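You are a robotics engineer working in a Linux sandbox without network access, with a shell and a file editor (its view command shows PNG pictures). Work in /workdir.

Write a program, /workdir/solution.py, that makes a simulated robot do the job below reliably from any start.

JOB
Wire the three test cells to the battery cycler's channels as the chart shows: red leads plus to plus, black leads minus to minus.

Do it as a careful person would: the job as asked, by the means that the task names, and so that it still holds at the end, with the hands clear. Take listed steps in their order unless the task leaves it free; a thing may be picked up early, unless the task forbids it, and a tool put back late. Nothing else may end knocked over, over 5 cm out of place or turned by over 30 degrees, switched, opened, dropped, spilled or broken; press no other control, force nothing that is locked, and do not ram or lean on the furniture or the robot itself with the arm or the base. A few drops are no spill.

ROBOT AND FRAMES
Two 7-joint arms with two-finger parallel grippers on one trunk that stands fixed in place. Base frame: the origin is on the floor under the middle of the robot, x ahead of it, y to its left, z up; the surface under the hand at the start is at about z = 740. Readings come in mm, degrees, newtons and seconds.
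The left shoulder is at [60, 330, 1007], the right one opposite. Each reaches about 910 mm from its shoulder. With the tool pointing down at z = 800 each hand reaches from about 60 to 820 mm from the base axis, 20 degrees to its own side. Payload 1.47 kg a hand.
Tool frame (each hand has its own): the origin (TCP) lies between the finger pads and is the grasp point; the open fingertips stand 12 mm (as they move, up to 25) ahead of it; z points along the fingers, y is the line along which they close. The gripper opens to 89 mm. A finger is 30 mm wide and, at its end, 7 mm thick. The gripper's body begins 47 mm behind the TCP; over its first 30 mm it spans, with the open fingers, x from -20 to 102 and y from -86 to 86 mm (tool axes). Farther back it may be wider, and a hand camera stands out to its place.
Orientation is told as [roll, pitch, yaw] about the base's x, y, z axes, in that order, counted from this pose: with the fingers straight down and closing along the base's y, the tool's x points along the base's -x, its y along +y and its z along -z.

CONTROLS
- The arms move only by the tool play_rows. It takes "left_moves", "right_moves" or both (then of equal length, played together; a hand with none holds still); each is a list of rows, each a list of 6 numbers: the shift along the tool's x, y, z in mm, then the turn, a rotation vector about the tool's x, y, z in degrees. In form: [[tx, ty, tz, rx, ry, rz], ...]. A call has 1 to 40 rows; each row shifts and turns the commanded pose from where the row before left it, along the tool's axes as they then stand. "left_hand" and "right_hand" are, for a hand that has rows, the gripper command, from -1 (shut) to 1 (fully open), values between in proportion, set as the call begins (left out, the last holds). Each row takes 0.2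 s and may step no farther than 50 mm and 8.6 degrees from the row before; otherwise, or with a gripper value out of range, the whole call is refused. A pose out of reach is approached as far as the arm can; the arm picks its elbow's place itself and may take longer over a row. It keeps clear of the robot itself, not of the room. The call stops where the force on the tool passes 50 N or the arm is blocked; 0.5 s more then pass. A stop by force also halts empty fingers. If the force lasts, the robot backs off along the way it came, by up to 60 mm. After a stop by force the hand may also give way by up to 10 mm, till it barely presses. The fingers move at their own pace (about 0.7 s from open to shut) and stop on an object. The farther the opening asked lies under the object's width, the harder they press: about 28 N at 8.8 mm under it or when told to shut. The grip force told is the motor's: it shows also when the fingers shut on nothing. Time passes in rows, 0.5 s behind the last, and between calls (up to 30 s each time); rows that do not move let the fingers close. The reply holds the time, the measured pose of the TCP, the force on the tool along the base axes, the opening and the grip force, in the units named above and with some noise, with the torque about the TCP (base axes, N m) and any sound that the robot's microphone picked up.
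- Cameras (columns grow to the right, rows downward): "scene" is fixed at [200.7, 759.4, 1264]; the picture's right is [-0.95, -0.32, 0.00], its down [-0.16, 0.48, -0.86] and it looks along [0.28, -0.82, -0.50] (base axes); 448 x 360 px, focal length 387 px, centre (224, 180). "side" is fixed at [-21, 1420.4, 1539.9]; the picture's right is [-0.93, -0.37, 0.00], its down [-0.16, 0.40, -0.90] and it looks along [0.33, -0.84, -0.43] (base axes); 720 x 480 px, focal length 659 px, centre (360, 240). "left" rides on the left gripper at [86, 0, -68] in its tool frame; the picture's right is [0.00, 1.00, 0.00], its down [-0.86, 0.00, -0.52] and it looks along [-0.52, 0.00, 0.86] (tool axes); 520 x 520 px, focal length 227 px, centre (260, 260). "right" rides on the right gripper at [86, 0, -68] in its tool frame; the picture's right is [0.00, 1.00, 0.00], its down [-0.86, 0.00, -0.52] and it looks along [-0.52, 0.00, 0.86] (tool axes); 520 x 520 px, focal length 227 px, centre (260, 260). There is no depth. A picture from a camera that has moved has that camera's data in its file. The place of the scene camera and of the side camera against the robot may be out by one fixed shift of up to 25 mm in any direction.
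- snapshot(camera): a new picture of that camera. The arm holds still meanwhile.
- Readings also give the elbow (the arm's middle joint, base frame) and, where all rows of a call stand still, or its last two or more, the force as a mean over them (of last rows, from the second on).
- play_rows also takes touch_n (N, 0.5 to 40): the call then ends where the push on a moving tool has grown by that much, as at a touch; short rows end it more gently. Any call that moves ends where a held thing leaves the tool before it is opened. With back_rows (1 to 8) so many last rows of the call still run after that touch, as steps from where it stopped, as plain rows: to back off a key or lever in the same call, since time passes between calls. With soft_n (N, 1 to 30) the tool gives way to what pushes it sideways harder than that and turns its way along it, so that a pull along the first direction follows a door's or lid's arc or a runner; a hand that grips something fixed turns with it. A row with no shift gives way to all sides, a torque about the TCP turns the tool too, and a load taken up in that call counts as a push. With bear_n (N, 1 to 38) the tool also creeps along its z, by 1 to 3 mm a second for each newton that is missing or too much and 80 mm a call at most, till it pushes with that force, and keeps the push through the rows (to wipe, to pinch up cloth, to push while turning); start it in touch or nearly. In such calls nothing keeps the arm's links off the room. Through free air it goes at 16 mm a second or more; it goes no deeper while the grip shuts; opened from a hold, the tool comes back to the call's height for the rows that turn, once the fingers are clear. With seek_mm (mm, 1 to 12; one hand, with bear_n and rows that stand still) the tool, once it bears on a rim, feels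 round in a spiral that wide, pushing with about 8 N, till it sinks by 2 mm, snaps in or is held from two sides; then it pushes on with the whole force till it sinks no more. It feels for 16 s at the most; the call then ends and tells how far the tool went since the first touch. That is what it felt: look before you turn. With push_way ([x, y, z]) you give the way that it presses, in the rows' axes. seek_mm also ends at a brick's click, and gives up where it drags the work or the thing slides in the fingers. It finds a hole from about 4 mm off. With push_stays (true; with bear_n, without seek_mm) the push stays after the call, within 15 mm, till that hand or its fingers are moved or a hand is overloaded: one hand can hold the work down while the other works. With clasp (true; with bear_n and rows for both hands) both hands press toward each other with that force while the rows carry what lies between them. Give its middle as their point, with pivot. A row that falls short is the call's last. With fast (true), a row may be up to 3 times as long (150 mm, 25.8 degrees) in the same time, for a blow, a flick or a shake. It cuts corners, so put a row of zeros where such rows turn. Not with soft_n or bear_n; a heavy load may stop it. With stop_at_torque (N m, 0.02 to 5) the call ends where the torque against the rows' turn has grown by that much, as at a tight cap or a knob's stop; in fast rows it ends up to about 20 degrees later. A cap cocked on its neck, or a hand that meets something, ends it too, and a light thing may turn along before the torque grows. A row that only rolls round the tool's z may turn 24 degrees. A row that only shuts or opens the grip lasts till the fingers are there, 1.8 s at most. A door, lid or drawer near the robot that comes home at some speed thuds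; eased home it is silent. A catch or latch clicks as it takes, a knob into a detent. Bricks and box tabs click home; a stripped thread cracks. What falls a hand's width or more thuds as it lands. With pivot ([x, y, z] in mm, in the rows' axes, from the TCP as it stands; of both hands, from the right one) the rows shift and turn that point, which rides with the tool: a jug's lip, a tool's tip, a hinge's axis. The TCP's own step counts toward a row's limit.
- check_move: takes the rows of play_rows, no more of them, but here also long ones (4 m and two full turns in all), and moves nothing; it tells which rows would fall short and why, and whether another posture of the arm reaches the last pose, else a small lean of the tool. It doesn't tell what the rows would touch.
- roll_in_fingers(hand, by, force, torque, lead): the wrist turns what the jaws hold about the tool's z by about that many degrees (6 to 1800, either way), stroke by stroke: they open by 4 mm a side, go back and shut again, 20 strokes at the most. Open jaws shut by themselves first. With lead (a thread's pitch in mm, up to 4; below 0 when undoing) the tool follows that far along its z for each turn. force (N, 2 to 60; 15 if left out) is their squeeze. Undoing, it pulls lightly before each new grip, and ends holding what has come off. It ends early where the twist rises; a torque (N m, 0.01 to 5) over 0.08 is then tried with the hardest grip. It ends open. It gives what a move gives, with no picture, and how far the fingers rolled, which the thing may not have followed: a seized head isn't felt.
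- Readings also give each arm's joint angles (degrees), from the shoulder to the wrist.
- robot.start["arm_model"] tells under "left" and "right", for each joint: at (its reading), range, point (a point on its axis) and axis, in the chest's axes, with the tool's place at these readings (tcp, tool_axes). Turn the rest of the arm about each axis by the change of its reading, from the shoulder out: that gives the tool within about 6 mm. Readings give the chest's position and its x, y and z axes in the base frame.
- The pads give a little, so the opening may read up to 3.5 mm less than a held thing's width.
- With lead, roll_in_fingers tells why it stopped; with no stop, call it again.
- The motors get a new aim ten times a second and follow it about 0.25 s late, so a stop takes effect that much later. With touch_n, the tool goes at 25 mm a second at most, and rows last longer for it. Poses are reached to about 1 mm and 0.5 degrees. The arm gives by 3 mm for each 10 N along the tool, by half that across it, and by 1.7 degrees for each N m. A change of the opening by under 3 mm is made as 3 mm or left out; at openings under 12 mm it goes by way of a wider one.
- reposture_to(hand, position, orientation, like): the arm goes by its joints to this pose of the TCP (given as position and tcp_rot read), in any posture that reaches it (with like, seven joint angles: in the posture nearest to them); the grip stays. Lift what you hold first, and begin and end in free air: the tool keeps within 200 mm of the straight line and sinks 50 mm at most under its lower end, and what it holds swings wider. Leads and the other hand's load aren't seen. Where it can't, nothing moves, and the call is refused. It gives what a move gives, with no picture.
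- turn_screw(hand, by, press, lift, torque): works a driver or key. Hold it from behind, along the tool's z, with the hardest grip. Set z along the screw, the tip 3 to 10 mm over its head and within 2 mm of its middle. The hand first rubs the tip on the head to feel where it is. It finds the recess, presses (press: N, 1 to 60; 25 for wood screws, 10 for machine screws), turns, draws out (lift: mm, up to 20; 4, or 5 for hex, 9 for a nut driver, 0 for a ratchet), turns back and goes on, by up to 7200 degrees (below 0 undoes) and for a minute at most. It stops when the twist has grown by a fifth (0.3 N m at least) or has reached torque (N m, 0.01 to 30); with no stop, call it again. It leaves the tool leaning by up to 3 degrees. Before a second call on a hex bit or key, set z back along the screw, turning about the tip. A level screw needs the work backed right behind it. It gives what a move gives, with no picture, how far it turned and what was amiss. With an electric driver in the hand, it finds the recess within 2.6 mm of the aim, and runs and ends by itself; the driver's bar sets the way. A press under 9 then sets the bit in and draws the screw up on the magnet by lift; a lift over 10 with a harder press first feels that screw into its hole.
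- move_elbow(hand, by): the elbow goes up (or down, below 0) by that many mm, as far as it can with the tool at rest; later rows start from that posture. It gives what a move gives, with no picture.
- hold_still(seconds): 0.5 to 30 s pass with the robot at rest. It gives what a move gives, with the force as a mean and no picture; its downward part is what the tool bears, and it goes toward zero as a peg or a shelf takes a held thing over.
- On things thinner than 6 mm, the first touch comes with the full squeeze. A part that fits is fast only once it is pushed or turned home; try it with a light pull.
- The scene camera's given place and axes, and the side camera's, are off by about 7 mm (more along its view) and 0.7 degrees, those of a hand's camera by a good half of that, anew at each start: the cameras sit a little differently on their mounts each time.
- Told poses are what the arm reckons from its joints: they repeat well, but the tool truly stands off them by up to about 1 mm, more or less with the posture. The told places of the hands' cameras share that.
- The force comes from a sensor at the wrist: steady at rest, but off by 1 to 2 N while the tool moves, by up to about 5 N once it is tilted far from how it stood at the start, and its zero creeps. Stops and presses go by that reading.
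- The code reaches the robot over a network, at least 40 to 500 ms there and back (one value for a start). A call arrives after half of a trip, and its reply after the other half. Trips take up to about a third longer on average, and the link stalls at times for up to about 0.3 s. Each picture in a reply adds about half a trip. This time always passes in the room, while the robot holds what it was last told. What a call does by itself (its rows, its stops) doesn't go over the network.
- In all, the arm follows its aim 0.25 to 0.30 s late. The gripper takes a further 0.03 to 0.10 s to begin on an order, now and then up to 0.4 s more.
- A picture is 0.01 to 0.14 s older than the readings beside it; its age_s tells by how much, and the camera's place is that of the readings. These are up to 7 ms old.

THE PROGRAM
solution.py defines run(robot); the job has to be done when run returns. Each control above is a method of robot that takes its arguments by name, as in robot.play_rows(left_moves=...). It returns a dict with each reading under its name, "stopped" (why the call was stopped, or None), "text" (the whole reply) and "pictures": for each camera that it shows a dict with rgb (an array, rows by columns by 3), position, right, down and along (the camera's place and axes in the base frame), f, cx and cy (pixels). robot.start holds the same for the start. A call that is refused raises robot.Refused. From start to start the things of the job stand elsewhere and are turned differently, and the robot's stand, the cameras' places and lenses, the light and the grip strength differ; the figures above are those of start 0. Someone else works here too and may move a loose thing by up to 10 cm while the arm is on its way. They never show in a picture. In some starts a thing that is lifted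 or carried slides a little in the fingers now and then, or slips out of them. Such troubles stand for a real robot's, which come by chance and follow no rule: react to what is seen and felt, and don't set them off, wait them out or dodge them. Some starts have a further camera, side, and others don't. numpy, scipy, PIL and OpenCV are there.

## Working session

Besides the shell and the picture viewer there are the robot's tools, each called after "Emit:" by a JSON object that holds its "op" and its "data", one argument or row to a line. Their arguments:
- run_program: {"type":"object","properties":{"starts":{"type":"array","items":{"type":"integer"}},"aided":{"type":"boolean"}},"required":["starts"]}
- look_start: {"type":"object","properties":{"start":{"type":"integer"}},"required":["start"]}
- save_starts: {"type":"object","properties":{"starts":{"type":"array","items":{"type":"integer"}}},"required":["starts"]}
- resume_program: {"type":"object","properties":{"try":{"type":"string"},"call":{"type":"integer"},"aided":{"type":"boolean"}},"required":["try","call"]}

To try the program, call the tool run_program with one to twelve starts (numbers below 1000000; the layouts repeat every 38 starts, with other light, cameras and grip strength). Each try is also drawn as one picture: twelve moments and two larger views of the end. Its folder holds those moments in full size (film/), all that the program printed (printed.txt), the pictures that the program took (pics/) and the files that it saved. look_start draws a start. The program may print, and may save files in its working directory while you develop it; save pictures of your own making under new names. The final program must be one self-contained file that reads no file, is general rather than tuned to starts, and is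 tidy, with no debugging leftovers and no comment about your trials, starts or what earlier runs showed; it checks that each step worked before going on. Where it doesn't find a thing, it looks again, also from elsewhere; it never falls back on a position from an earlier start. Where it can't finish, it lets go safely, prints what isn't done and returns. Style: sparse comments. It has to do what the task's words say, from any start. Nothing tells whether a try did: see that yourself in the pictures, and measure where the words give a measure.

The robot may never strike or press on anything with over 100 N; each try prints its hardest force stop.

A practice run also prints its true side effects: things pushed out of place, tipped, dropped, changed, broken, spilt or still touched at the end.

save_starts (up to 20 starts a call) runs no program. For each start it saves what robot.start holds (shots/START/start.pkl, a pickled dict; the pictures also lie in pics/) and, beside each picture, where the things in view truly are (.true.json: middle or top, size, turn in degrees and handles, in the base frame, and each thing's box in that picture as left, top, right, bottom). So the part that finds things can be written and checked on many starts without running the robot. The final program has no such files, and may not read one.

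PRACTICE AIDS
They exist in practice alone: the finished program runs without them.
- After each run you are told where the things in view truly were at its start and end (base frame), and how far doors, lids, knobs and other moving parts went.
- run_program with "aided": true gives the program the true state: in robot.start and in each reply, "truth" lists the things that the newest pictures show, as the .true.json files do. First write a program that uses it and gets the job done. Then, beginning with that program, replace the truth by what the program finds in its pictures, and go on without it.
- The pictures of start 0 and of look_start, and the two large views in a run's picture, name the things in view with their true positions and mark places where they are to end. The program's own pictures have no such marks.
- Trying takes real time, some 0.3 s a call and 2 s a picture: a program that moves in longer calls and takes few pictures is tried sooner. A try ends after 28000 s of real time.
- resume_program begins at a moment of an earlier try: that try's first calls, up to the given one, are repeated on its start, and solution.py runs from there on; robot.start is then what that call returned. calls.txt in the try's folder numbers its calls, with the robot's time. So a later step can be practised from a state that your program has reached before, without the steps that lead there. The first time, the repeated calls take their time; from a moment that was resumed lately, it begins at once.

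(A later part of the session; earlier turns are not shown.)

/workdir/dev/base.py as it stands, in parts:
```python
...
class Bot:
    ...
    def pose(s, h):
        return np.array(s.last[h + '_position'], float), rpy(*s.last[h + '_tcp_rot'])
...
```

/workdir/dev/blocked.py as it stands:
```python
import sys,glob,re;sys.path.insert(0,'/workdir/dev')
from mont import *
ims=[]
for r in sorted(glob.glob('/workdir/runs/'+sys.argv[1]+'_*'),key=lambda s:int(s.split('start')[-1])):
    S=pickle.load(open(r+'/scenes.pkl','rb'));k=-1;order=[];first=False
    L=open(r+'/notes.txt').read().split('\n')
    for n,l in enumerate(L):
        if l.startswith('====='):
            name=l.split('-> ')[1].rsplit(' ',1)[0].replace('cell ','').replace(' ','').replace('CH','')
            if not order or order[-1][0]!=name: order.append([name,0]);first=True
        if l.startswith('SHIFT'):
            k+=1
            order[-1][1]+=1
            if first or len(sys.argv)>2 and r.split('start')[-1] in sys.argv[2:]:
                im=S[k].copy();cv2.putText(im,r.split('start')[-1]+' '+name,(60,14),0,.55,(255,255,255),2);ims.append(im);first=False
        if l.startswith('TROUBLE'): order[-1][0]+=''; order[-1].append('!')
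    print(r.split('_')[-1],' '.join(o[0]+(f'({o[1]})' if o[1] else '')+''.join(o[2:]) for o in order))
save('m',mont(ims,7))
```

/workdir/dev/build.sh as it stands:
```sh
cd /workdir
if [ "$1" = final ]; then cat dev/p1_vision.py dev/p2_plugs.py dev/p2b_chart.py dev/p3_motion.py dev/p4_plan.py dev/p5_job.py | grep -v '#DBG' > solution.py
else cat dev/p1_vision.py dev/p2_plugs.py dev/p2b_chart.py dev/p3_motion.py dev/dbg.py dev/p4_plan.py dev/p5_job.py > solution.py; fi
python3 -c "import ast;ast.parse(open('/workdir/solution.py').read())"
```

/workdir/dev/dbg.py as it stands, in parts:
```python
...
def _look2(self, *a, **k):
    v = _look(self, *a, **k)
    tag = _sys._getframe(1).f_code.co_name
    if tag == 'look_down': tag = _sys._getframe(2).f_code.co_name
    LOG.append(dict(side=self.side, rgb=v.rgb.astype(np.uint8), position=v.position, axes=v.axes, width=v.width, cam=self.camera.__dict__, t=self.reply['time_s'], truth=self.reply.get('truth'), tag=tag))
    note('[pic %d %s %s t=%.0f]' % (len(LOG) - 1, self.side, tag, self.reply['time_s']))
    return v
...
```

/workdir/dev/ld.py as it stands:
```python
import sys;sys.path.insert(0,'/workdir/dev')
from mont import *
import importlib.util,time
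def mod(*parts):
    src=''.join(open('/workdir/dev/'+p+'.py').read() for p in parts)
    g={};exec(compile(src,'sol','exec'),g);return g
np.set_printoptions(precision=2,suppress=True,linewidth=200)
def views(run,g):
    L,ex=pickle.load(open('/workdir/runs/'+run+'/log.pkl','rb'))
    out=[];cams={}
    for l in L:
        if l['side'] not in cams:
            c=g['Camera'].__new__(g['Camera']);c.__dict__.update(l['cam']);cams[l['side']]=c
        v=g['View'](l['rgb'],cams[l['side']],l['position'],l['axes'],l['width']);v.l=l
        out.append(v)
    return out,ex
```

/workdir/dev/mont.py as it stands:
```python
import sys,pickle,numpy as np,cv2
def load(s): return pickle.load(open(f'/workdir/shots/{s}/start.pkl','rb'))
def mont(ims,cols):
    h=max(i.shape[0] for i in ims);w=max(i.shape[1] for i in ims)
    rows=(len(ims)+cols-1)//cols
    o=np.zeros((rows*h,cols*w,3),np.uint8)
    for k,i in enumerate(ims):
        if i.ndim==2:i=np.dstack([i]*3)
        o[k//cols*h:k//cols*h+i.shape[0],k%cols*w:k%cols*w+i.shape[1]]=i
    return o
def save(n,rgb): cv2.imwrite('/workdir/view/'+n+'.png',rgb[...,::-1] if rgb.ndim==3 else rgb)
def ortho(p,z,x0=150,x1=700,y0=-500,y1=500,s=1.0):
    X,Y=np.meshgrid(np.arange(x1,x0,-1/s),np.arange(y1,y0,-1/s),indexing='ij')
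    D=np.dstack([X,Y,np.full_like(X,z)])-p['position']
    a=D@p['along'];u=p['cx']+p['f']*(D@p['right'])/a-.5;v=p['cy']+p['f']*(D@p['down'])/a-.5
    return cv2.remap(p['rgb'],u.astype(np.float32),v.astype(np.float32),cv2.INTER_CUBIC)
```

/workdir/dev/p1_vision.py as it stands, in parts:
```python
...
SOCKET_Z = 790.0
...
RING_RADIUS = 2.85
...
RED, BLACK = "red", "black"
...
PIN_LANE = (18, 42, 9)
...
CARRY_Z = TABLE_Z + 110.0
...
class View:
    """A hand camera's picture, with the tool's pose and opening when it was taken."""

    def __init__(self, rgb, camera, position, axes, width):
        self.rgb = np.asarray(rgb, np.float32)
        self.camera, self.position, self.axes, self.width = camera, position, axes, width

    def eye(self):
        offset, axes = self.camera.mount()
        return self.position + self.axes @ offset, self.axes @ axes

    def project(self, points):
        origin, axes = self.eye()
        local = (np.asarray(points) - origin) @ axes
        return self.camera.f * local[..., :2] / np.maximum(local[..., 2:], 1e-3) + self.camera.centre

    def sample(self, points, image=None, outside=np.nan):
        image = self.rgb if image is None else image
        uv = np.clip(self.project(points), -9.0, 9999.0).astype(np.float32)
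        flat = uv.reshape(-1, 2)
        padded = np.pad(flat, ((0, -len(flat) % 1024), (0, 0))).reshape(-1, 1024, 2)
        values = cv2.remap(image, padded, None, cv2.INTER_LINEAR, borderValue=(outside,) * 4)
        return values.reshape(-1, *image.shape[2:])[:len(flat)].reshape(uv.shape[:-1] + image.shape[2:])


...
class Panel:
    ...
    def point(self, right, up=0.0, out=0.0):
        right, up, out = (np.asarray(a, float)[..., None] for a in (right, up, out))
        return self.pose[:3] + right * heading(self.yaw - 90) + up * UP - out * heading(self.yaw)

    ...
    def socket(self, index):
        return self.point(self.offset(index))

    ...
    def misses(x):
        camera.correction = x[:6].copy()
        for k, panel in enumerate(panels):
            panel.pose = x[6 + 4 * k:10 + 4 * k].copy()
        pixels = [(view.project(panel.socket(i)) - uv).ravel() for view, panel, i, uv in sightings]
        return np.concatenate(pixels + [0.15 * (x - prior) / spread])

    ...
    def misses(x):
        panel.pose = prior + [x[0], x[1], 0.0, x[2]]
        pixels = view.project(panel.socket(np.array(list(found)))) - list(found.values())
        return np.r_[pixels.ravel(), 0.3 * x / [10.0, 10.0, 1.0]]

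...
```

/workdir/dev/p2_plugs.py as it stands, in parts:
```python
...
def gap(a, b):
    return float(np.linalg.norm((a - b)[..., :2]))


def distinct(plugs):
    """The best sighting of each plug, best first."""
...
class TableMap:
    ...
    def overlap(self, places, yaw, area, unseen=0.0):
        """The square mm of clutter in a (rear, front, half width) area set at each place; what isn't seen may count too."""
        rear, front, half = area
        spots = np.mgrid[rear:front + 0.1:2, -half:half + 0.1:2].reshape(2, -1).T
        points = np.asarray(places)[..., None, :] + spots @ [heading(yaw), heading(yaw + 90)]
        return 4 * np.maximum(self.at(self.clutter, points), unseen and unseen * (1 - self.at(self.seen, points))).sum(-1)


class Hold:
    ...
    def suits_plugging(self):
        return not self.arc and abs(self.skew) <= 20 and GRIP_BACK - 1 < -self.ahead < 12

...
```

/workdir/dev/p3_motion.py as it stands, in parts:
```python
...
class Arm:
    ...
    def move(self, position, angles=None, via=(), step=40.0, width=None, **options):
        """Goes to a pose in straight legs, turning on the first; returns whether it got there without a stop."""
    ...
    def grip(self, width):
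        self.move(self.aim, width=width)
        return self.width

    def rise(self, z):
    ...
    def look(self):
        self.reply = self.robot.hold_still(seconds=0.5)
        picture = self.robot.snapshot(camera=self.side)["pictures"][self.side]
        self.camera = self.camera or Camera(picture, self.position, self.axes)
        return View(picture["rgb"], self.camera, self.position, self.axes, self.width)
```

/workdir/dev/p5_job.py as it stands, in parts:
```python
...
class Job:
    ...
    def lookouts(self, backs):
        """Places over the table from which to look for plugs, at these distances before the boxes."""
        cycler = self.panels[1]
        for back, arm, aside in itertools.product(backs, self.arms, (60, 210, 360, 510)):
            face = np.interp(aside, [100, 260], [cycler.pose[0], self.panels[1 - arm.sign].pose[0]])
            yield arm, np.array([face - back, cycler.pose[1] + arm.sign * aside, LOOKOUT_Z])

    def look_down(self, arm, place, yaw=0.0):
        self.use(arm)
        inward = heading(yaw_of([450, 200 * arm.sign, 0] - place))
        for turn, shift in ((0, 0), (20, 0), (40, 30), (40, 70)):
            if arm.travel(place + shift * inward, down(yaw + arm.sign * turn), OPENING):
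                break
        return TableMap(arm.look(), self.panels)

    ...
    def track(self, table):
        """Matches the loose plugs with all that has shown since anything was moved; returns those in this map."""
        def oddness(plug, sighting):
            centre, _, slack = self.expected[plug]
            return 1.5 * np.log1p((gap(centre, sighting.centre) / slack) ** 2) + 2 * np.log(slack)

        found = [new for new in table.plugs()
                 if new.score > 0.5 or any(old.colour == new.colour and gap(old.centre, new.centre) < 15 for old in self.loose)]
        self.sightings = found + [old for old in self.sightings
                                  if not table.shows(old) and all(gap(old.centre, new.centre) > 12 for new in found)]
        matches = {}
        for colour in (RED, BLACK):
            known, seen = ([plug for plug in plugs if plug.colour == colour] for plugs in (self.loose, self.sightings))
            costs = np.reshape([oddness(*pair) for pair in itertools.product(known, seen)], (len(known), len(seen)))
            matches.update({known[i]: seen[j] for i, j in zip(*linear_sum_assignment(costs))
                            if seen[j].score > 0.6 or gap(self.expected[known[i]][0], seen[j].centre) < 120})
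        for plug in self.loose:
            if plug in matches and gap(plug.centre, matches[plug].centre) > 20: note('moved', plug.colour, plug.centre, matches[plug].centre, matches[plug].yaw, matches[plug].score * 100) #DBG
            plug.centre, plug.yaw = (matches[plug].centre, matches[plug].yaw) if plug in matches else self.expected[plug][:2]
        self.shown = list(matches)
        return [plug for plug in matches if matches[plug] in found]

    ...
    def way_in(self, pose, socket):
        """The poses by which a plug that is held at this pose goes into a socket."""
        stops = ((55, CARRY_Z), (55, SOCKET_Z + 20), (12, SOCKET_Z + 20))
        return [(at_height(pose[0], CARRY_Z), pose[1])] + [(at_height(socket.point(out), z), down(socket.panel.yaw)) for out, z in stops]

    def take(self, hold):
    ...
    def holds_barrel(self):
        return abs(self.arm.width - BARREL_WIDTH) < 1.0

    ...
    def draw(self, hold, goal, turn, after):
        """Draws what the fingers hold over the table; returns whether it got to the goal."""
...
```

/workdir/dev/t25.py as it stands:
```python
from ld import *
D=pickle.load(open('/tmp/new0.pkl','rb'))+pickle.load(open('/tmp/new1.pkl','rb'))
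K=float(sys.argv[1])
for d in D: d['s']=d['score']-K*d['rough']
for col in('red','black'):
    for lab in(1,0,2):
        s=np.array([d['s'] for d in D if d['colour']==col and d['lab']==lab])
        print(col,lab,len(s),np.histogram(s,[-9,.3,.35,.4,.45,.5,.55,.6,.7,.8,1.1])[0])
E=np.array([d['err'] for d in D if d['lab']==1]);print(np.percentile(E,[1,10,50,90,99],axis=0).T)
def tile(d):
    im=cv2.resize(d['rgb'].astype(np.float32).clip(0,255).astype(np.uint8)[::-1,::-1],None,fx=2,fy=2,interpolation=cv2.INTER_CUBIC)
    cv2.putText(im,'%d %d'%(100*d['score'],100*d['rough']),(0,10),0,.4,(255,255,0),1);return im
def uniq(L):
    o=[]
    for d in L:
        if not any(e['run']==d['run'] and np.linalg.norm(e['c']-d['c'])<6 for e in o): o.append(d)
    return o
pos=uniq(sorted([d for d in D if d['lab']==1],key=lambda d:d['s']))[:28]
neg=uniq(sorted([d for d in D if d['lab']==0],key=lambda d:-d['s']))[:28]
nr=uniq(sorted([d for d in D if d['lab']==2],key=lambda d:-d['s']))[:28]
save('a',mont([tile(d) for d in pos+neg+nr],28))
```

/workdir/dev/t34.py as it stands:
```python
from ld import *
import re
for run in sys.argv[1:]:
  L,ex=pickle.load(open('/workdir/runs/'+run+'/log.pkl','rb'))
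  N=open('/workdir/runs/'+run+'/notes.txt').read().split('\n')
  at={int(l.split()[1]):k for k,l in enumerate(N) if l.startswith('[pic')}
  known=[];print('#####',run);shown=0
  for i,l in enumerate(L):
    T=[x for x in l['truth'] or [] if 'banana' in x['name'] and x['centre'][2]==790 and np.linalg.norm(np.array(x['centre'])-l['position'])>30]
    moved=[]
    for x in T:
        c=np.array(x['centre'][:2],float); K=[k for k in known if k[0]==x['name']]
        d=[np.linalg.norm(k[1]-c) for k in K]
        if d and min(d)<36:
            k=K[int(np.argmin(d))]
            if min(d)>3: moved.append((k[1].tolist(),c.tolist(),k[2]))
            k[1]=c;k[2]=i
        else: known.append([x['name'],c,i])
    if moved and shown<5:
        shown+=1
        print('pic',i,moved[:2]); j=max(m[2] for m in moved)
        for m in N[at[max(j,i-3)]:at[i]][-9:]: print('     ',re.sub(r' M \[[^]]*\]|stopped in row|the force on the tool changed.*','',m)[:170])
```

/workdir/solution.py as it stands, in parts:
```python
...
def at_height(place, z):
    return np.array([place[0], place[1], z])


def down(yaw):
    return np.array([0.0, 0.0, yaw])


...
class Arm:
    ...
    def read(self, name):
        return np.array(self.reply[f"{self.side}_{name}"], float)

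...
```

View /workdir/runs/022_start92/film.png

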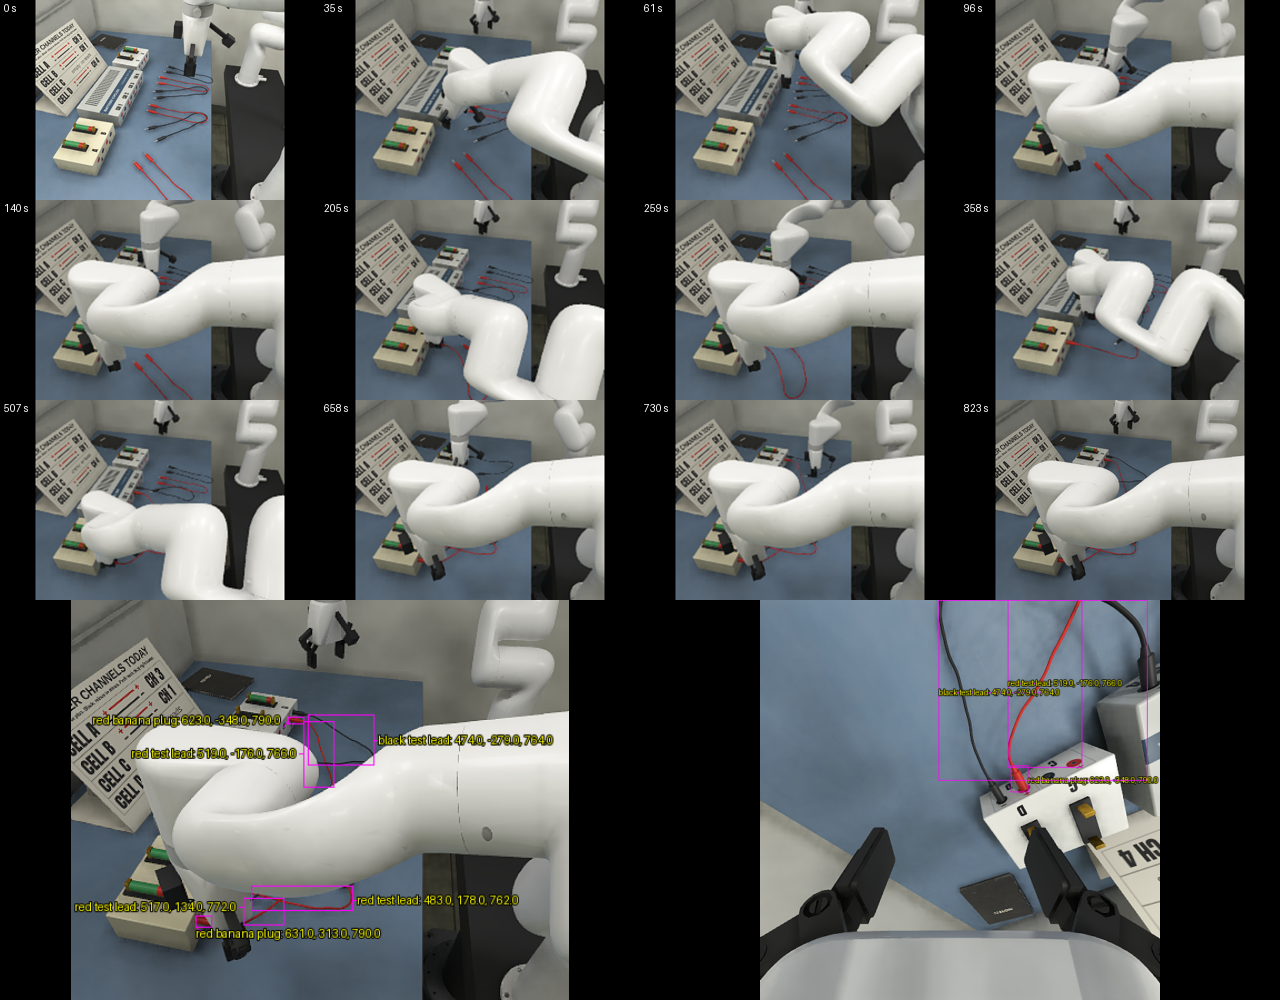

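```bash
cd /workdir; grep -n "ALARM\|NO WAY\|REFUSED" runs/022_start92/notes.txt | cut -c1-400; echo; grep -n "TROUBLE\|carry\|moved" runs/022_start*/notes.txt | cut -c1-200; python3 dev/t34.py 022 2>&1 | tail -20
```

```text
69:NO WAY [557.8 236.  880. ] [  0.    0.  -32.7]
70:NO WAY [557.8 236.  880. ] [  0.    0.  -52.7]
71:NO WAY [550.6 206.9 880. ] [  0.    0.  -72.7]

runs/022_start76/notes.txt:83:moved red [403.2 271.2 746.5] [423.5 219.4 746.5] -35.2 98.6
runs/022_start77/notes.txt:42:moved black [ 451.1 -122.7  746.5] [ 485.4 -141.3  746.5] 11.7 99.7
runs/022_start77/notes.txt:56:moved red [427.5 280.1 746.5] [454.  312.8 746.5] 23.3 93.6
runs/022_start77/notes.txt:69:moved red [437.2  17.5 746.5] [472.   38.4 746.5] 6.2 95.6
runs/022_start77/notes.txt:90:moved black [426.6  97.4 746.5] [485.1  66.5 746.5] -6.0 97.0
runs/022_start77/notes.txt:104:moved red [453.5 312.7 746.5] [482.3 347.3 746.5] 46.0 99.3
runs/022_start77/notes.txt:124:moved black [ 484.8 -140.9  746.5] [ 509.1 -154.   746.5] -47.3 99.6
runs/022_start79/notes.txt:42:moved black [ 497.3 -142.8  746.5] [ 526.9 -167.8  746.5] -3.0 99.1
runs/022_start79/notes.txt:66:moved red [465.4 215.9 746.5] [501.4 174.  746.5] -14.8 93.6
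runs/022_start79/notes.txt:135:moved black [ 524.6 -290.9  746.5] [ 549.4 -282.7  746.5] -14.3 92.2
runs/022_start79/notes.txt:160:moved black [ 558.9 -277.8  746.5] [ 603.1 -349.7  746.5] -11.2 56.8
runs/022_start81/notes.txt:73:moved red [559.4 270.9 746.5] [583.1 283.  746.5] 6.0 98.7
runs/022_start85/notes.txt:130:moved black [ 443.5 -126.9  746.5] [ 496.  -177.4  746.5] -55.0 99.3
runs/022_start85/notes.txt:150:moved red [ 442.7 -244.   746.5] [ 466.4 -257.7  746.5] -18.3 99.6
runs/022_start87/notes.txt:104:moved red [561.4 204.2 746.5] [591.2 203.4 746.5] 49.5 98.6
runs/022_start87/notes.txt:130:moved red [494.3 -35.5 746.5] [444.4  29.6 746.5] 51.0 94.0
runs/022_start89/notes.txt:43:moved red [494.5 250.3 746.5] [533.6 288.  746.5] 6.9 90.2
runs/022_start89/notes.txt:66:moved black [ 519.3 -391.8  746.5] [ 537.9 -401.   746.5] 16.3 97.0
runs/022_start89/notes.txt:92:moved black [473.2 129.1 746.5] [505.1 158.  746.5] 16.4 91.3
runs/022_start89/notes.txt:131:moved red [ 498.3 -250.2  746.5] [494.1 -79.1 746.5] -80.8 60.6
runs/022_start89/notes.txt:132:moved red [ 505.2 -205.5  746.5] [477.  -95.6 746.5] -98.5 69.9
runs/022_start89/notes.txt:150:moved red [478.8 -76.5 746.5] [ 504.2 -103.2  746.5] -115.4 95.5
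runs/022_start89/notes.txt:173:TROUBLE a plug didn't go home in cell D +
runs/022_start89/notes.txt:190:moved red [ 503.6 -103.   746.5] [ 470.9 -237.9  746.5] -69.6 81.0
runs/022_start90/notes.txt:88:moved black [446.6 -42.2 746.5] [510.7 -46.4 746.5] 64.1 95.4
runs/022_start90/notes.txt:111:moved black [492.3 194.2 746.5] [520.4 204.1 746.5] 5.7 67.8
runs/022_start90/notes.txt:154:moved red [457.   89.7 746.5] [455.7 114.2 746.5] 49.5 65.2
runs/022_start90/notes.txt:165:moved red [412.3  20.2 746.5] [425.2  50.  746.5] 34.8 95.8
runs/022_start90/notes.txt:186:moved black [437.4 -70.9 746.5] [391.6  14.1 746.5] 103.4 69.8
runs/022_start91/notes.txt:42:moved red [431.3 342.4 746.5] [494.4 410.2 746.5] 25.8 97.0
runs/022_start91/notes.txt:74:moved black [557.8 216.2 746.5] [595.3 225.7 746.5] 46.9 98.0
runs/022_start91/notes.txt:104:moved red [505.9 105.7 746.5] [517.8  62.3 746.5] -32.6 99.7
runs/022_start91/notes.txt:115:moved red [455.4 107.8 746.5] [454.2  84.6 746.5] -33.8 99.4
runs/022_start91/notes.txt:132:moved red [414.9 127.  746.5] [417.   93.  746.5] -34.0 97.3
runs/022_start91/notes.txt:172:moved black [ 505.1 -205.5  746.5] [ 531.1 -195.1  746.5] 7.2 94.4
runs/022_start92/notes.txt:53:moved red [481.  245.7 746.5] [503.7 187.6 746.5] -33.2 98.5
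runs/022_start92/notes.txt:68:moved red [518.4   7.6 746.5] [559.7  12.4 746.5] -11.2 96.5
runs/022_start92/notes.txt:113:moved red [559.4  12.7 746.5] [585.2  19.7 746.5] -13.5 98.9
runs/022_start92/notes.txt:149:moved red [ 514.5 -206.1  746.5] [ 477.8 -171.   746.5] -82.0 89.1
runs/022_start92/notes.txt:150:moved black [ 486.5 -315.2  746.5] [ 527.3 -291.3  746.5] 11.6 93.6
runs/022_start92/notes.txt:152:moved red [ 510.9 -255.   746.5] [ 478.  -170.3  746.5] -82.8 92.0
runs/022_start92/notes.txt:153:moved red [ 477.8 -171.   746.5] [ 522.9 -159.9  746.5] -83.5 92.2
runs/022_start95/notes.txt:60:moved black [398.5 129.6 746.5] [432.4 114.4 746.5] -79.3 98.5
Traceback (most recent call last):
  File "/workdir/dev/t34.py", line 4, in <module>
    L,ex=pickle.load(open('/workdir/runs/'+run+'/log.pkl','rb'))
                     ~~~~^^^^^^^^^^^^^^^^^^^^^^^^^^^^^^^^^^^^^^
FileNotFoundError: [Errno 2] No such file or directory: '/workdir/runs/022/log.pkl'
```

```bash
cd /workdir; sh dev/build.sh final; python3 - <<'E'
import ast,re,collections
src=open('solution.py').read()
t=ast.parse(src)
names=collections.Counter()
defs=set()
for n in ast.walk(t):
    if isinstance(n,ast.Name):
        if isinstance(n.ctx,ast.Load): names[n.id]+=1
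        else: defs.add(n.id)
    elif isinstance(n,ast.Attribute):
        if isinstance(n.ctx,ast.Load): names[n.attr]+=1
        else: defs.add(n.attr)
    elif isinstance(n,(ast.FunctionDef,ast.ClassDef)): defs.add(n.name)
    elif isinstance(n,ast.arg): defs.add(n.arg)
print('unused',sorted(d for d in defs if not names[d]))
# per-function unused locals
for f in ast.walk(t):
    if isinstance(f,ast.FunctionDef):
        st={n.id for n in ast.walk(f) if isinstance(n,ast.Name) and not isinstance(n.ctx,ast.Load)}|{a.arg for a in f.args.args}
        ld={n.id for n in ast.walk(f) if isinstance(n,ast.Name) and isinstance(n.ctx,ast.Load)}
        u=st-ld-{'_','self'}
        if u: print(f.name,u)
import builtins
alld=defs|set(dir(builtins))|{'np','cv2','ndimage','contextlib','itertools','least_squares','linear_sum_assignment','Rotation','trouble'}
print('undefined',{n.id for n in ast.walk(t) if isinstance(n,ast.Name) and n.id not in alld})
print(max(len(l) for l in src.splitlines()), len(src.splitlines()))
print([ (i+1,len(l)) for i,l in enumerate(src.splitlines()) if len(l)>125])
E
grep -n "\.width" solution.py | head -30; grep -n "#" solution.py | grep -v "^[0-9]*:[.+#]"
```

```text
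unused ['_', '__init__', 'run']
undefined set()
137 1302
[(285, 127), (486, 126), (950, 129), (952, 126), (982, 128), (1058, 137), (1085, 132), (1188, 126)]
97:        self.camera, self.position, self.axes, self.width = camera, position, axes, width
754:        return self.width
770:        return View(picture["rgb"], self.camera, self.position, self.axes, self.width)
1072:        if not 1.5 < arm.width < BARREL_WIDTH + 1.5:
1077:        return abs(self.arm.width - BARREL_WIDTH) < 1.0
1131:        if self.resting_pose and arm.width > 1.5:
1137:        arm.grip(max(OPENING + 2, arm.width))
1200:        if abs(arm.width - BARREL_WIDTH) > 1.5 or "left the" in (arm.reply["stopped"] or ""):
1201:            if arm.width < 1.5:
539:    art = [[".+#".index(mark) for mark in line.split()[place]] for line in GLYPHS.strip().splitlines()]
817:            # A cord that is pulled nearly straight sweeps the table, the more so with a loop from crossed ends.
890:    # ------------------------------------------------------------ looking
1044:    # ------------------------------------------------------------ picking up
1067:        # Fingertips that have come down on a cord still reach a barrel, but not another cord.
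1143:        arm.grip(FULLY_OPEN)  # sheds any cord that hangs on a pad
1176:            # A plug that keeps missing may lie tilted by its cord, so it is first laid down somewhere else.
1195:    # ------------------------------------------------------------ plugging in
1239:        # A first miss is mostly a plug that has slid in the fingers, which needs a new grip rather than a new aim.
```

```bash
cd /workdir; python3 - <<'E'
import re
def sub(path, old, new):
    s=open(path).read(); assert s.count(old)==1,(path,old,s.count(old)); open(path,'w').write(s.replace(old,new))
sub('dev/p1_vision.py','''    """A hand camera's picture, with the tool's pose and opening when it was taken."""

    def __init__(self, rgb, camera, position, axes, width):
        self.rgb = np.asarray(rgb, np.float32)
        self.camera, self.position, self.axes, self.width = camera, position, axes, width
''','''    """A hand camera's picture, with the tool's pose when it was taken."""

    def __init__(self, rgb, camera, position, axes):
        self.rgb = np.asarray(rgb, np.float32)
        self.camera, self.position, self.axes = camera, position, axes
''')
sub('dev/p3_motion.py','self.position, self.axes, self.width)','self.position, self.axes)')
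sub('dev/p3_motion.py','''        self.move(self.aim, width=width)
        return self.width
''','''        self.move(self.aim, width=width)
''')
sub('dev/dbg.py','width=v.width','width=self.width')
sub('dev/p5_job.py',"# A first miss is mostly a plug that has slid in the fingers, which needs a new grip rather than a new aim.",
 "# A plug that has slid in the fingers needs a new grip, so other aims are tried only after repeated misses.")
E
grep -n "View(" dev/*.py | grep -v "^dev/p" | cut -c1-170; sh dev/build.sh final; awk 'length>125{print FILENAME": "FNR": "$0}' dev/p1_vision.py dev/p2_plugs.py dev/p2b_chart.py dev/p3_motion.py dev/p4_plan.py dev/p5_job.py | grep -v DBG
```

```text
dev/sol_012.py:581:        return View(picture["rgb"], self.camera, self.position, self.axes, self.width)
dev/t1.py:9:    return View(p['rgb'],cam,pos,ax,t[h+'_width'])
dev/p1_vision.py: 285:     hole, ring, disc = (view.sample(centres[..., None, :] + (RING_RADIUS + more) * rays, outside=0) for more in (-1.4, 0, 1.5))
dev/p2_plugs.py: 179:     """A way to take a plug, or its cord `arc` behind it, where that runs at the yaw `along`; the hand is turned by `skew`."""
dev/p5_job.py: 96:             seen += [plug for taker, place in self.lookouts([85]) if taker is arm for plug in self.look_down(arm, place).plugs()]
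dev/p5_job.py: 98:             plugs = {colour: distinct(p for p in seen if p.colour == colour and p.score > 0.7)[:6] for colour in (RED, BLACK)}
dev/p5_job.py: 128:                  if new.score > 0.5 or any(old.colour == new.colour and gap(old.centre, new.centre) < 15 for old in self.loose)]
dev/p5_job.py: 208:         return [(at_height(pose[0], CARRY_Z), pose[1])] + [(at_height(socket.point(out), z), down(socket.panel.yaw)) for out, z in stops]
dev/p5_job.py: 237:         cost += sum(table.overlap(grip, after.yaw, area, unseen=1.0) for area in ((-16, 16, 19), PIN_LANE)) / (4 if hold.arc else 1)
dev/p5_job.py: 345:                 if tip is not None and self.draw(hold, *draw) and lies_well and hold.suits_plugging() and self.holds_barrel():
```

```bash
cd /workdir; python3 - <<'E'
def sub(path, old, new):
    s=open(path).read(); assert s.count(old)==1,(path,old,s.count(old)); open(path,'w').write(s.replace(old,new))
sub('dev/p1_vision.py','''    hole, ring, disc = (view.sample(centres[..., None, :] + (RING_RADIUS + more) * rays, outside=0) for more in (-1.4, 0, 1.5))
''','''    hole, ring, disc = (view.sample(centres[..., None, :] + (RING_RADIUS + more) * rays, outside=0)
                        for more in (-1.4, 0, 1.5))
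''')
sub('dev/p2_plugs.py','''"""A way to take a plug, or its cord `arc` behind it, where that runs at the yaw `along`; the hand is turned by `skew`."""''',
 '''"""A way to take a plug, or its cord `arc` behind it, with the hand turned by `skew` from the yaw `along` it."""''')
sub('dev/p5_job.py','''            seen += [plug for taker, place in self.lookouts([85]) if taker is arm for plug in self.look_down(arm, place).plugs()]
''','''            places = [place for taker, place in self.lookouts([85]) if taker is arm]
            seen += [plug for place in places for plug in self.look_down(arm, place).plugs()]
''')
sub('dev/p5_job.py','''            plugs = {colour: distinct(p for p in seen if p.colour == colour and p.score > 0.7)[:6] for colour in (RED, BLACK)}
''','''            sure = [plug for plug in seen if plug.score > 0.7]
            plugs = {colour: distinct(plug for plug in sure if plug.colour == colour)[:6] for colour in (RED, BLACK)}
''')
sub('dev/p5_job.py','''        found = [new for new in table.plugs()
                 if new.score > 0.5 or any(old.colour == new.colour and gap(old.centre, new.centre) < 15 for old in self.loose)]
''','''        def familiar(sighting):
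            return any(plug.colour == sighting.colour and gap(plug.centre, sighting.centre) < 15 for plug in self.loose)

        found = [new for new in table.plugs() if new.score > 0.5 or familiar(new)]
''')
sub('dev/p5_job.py','''        stops = ((55, CARRY_Z), (55, SOCKET_Z + 20), (12, SOCKET_Z + 20))
        return [(at_height(pose[0], CARRY_Z), pose[1])] + [(at_height(socket.point(out), z), down(socket.panel.yaw)) for out, z in stops]
''','''        stops = [at_height(socket.point(out), z) for out, z in ((55, CARRY_Z), (55, SOCKET_Z + 20), (12, SOCKET_Z + 20))]
        return [(at_height(pose[0], CARRY_Z), pose[1])] + [(stop, down(socket.panel.yaw)) for stop in stops]
''')
sub('dev/p5_job.py','''        cost += sum(table.overlap(grip, after.yaw, area, unseen=1.0) for area in ((-16, 16, 19), PIN_LANE)) / (4 if hold.arc else 1)
''','''        crowding = sum(table.overlap(grip, after.yaw, area, unseen=1.0) for area in ((-16, 16, 19), PIN_LANE))
        cost += crowding / (4 if hold.arc else 1)
''')
sub('dev/p5_job.py','''                if tip is not None and self.draw(hold, *draw) and lies_well and hold.suits_plugging() and self.holds_barrel():
''','''                drawn = tip is not None and self.draw(hold, *draw)
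                if drawn and lies_well and hold.suits_plugging() and self.holds_barrel():
''')
sub('dev/t1.py',"View(p['rgb'],cam,pos,ax,t[h+'_width'])","View(p['rgb'],cam,pos,ax)")
E
grep -n "View" dev/ld.py dev/base.py dev/crop.py dev/maps.py dev/blocked.py dev/t29.py dev/t25.py 2>/dev/null| cut -c1-170; sh dev/build.sh final; awk 'length>125' solution.py; grep -c DBG solution.py; grep -n "note(\|say(\|truth\|pickle\|open(" solution.py; python3 -c "import solution"; cp solution.py dev/final_v1.txt
```

```text
dev/ld.py:14:        v=g['View'](l['rgb'],cams[l['side']],l['position'],l['axes'],l['width']);v.l=l
0
```

```bash
cd /workdir; sed -i "s/l\['axes'\],l\['width'\]);v.l=l/l['axes']);v.l=l;v.width=l['width']/" dev/ld.py
```

```text
(no output)
```

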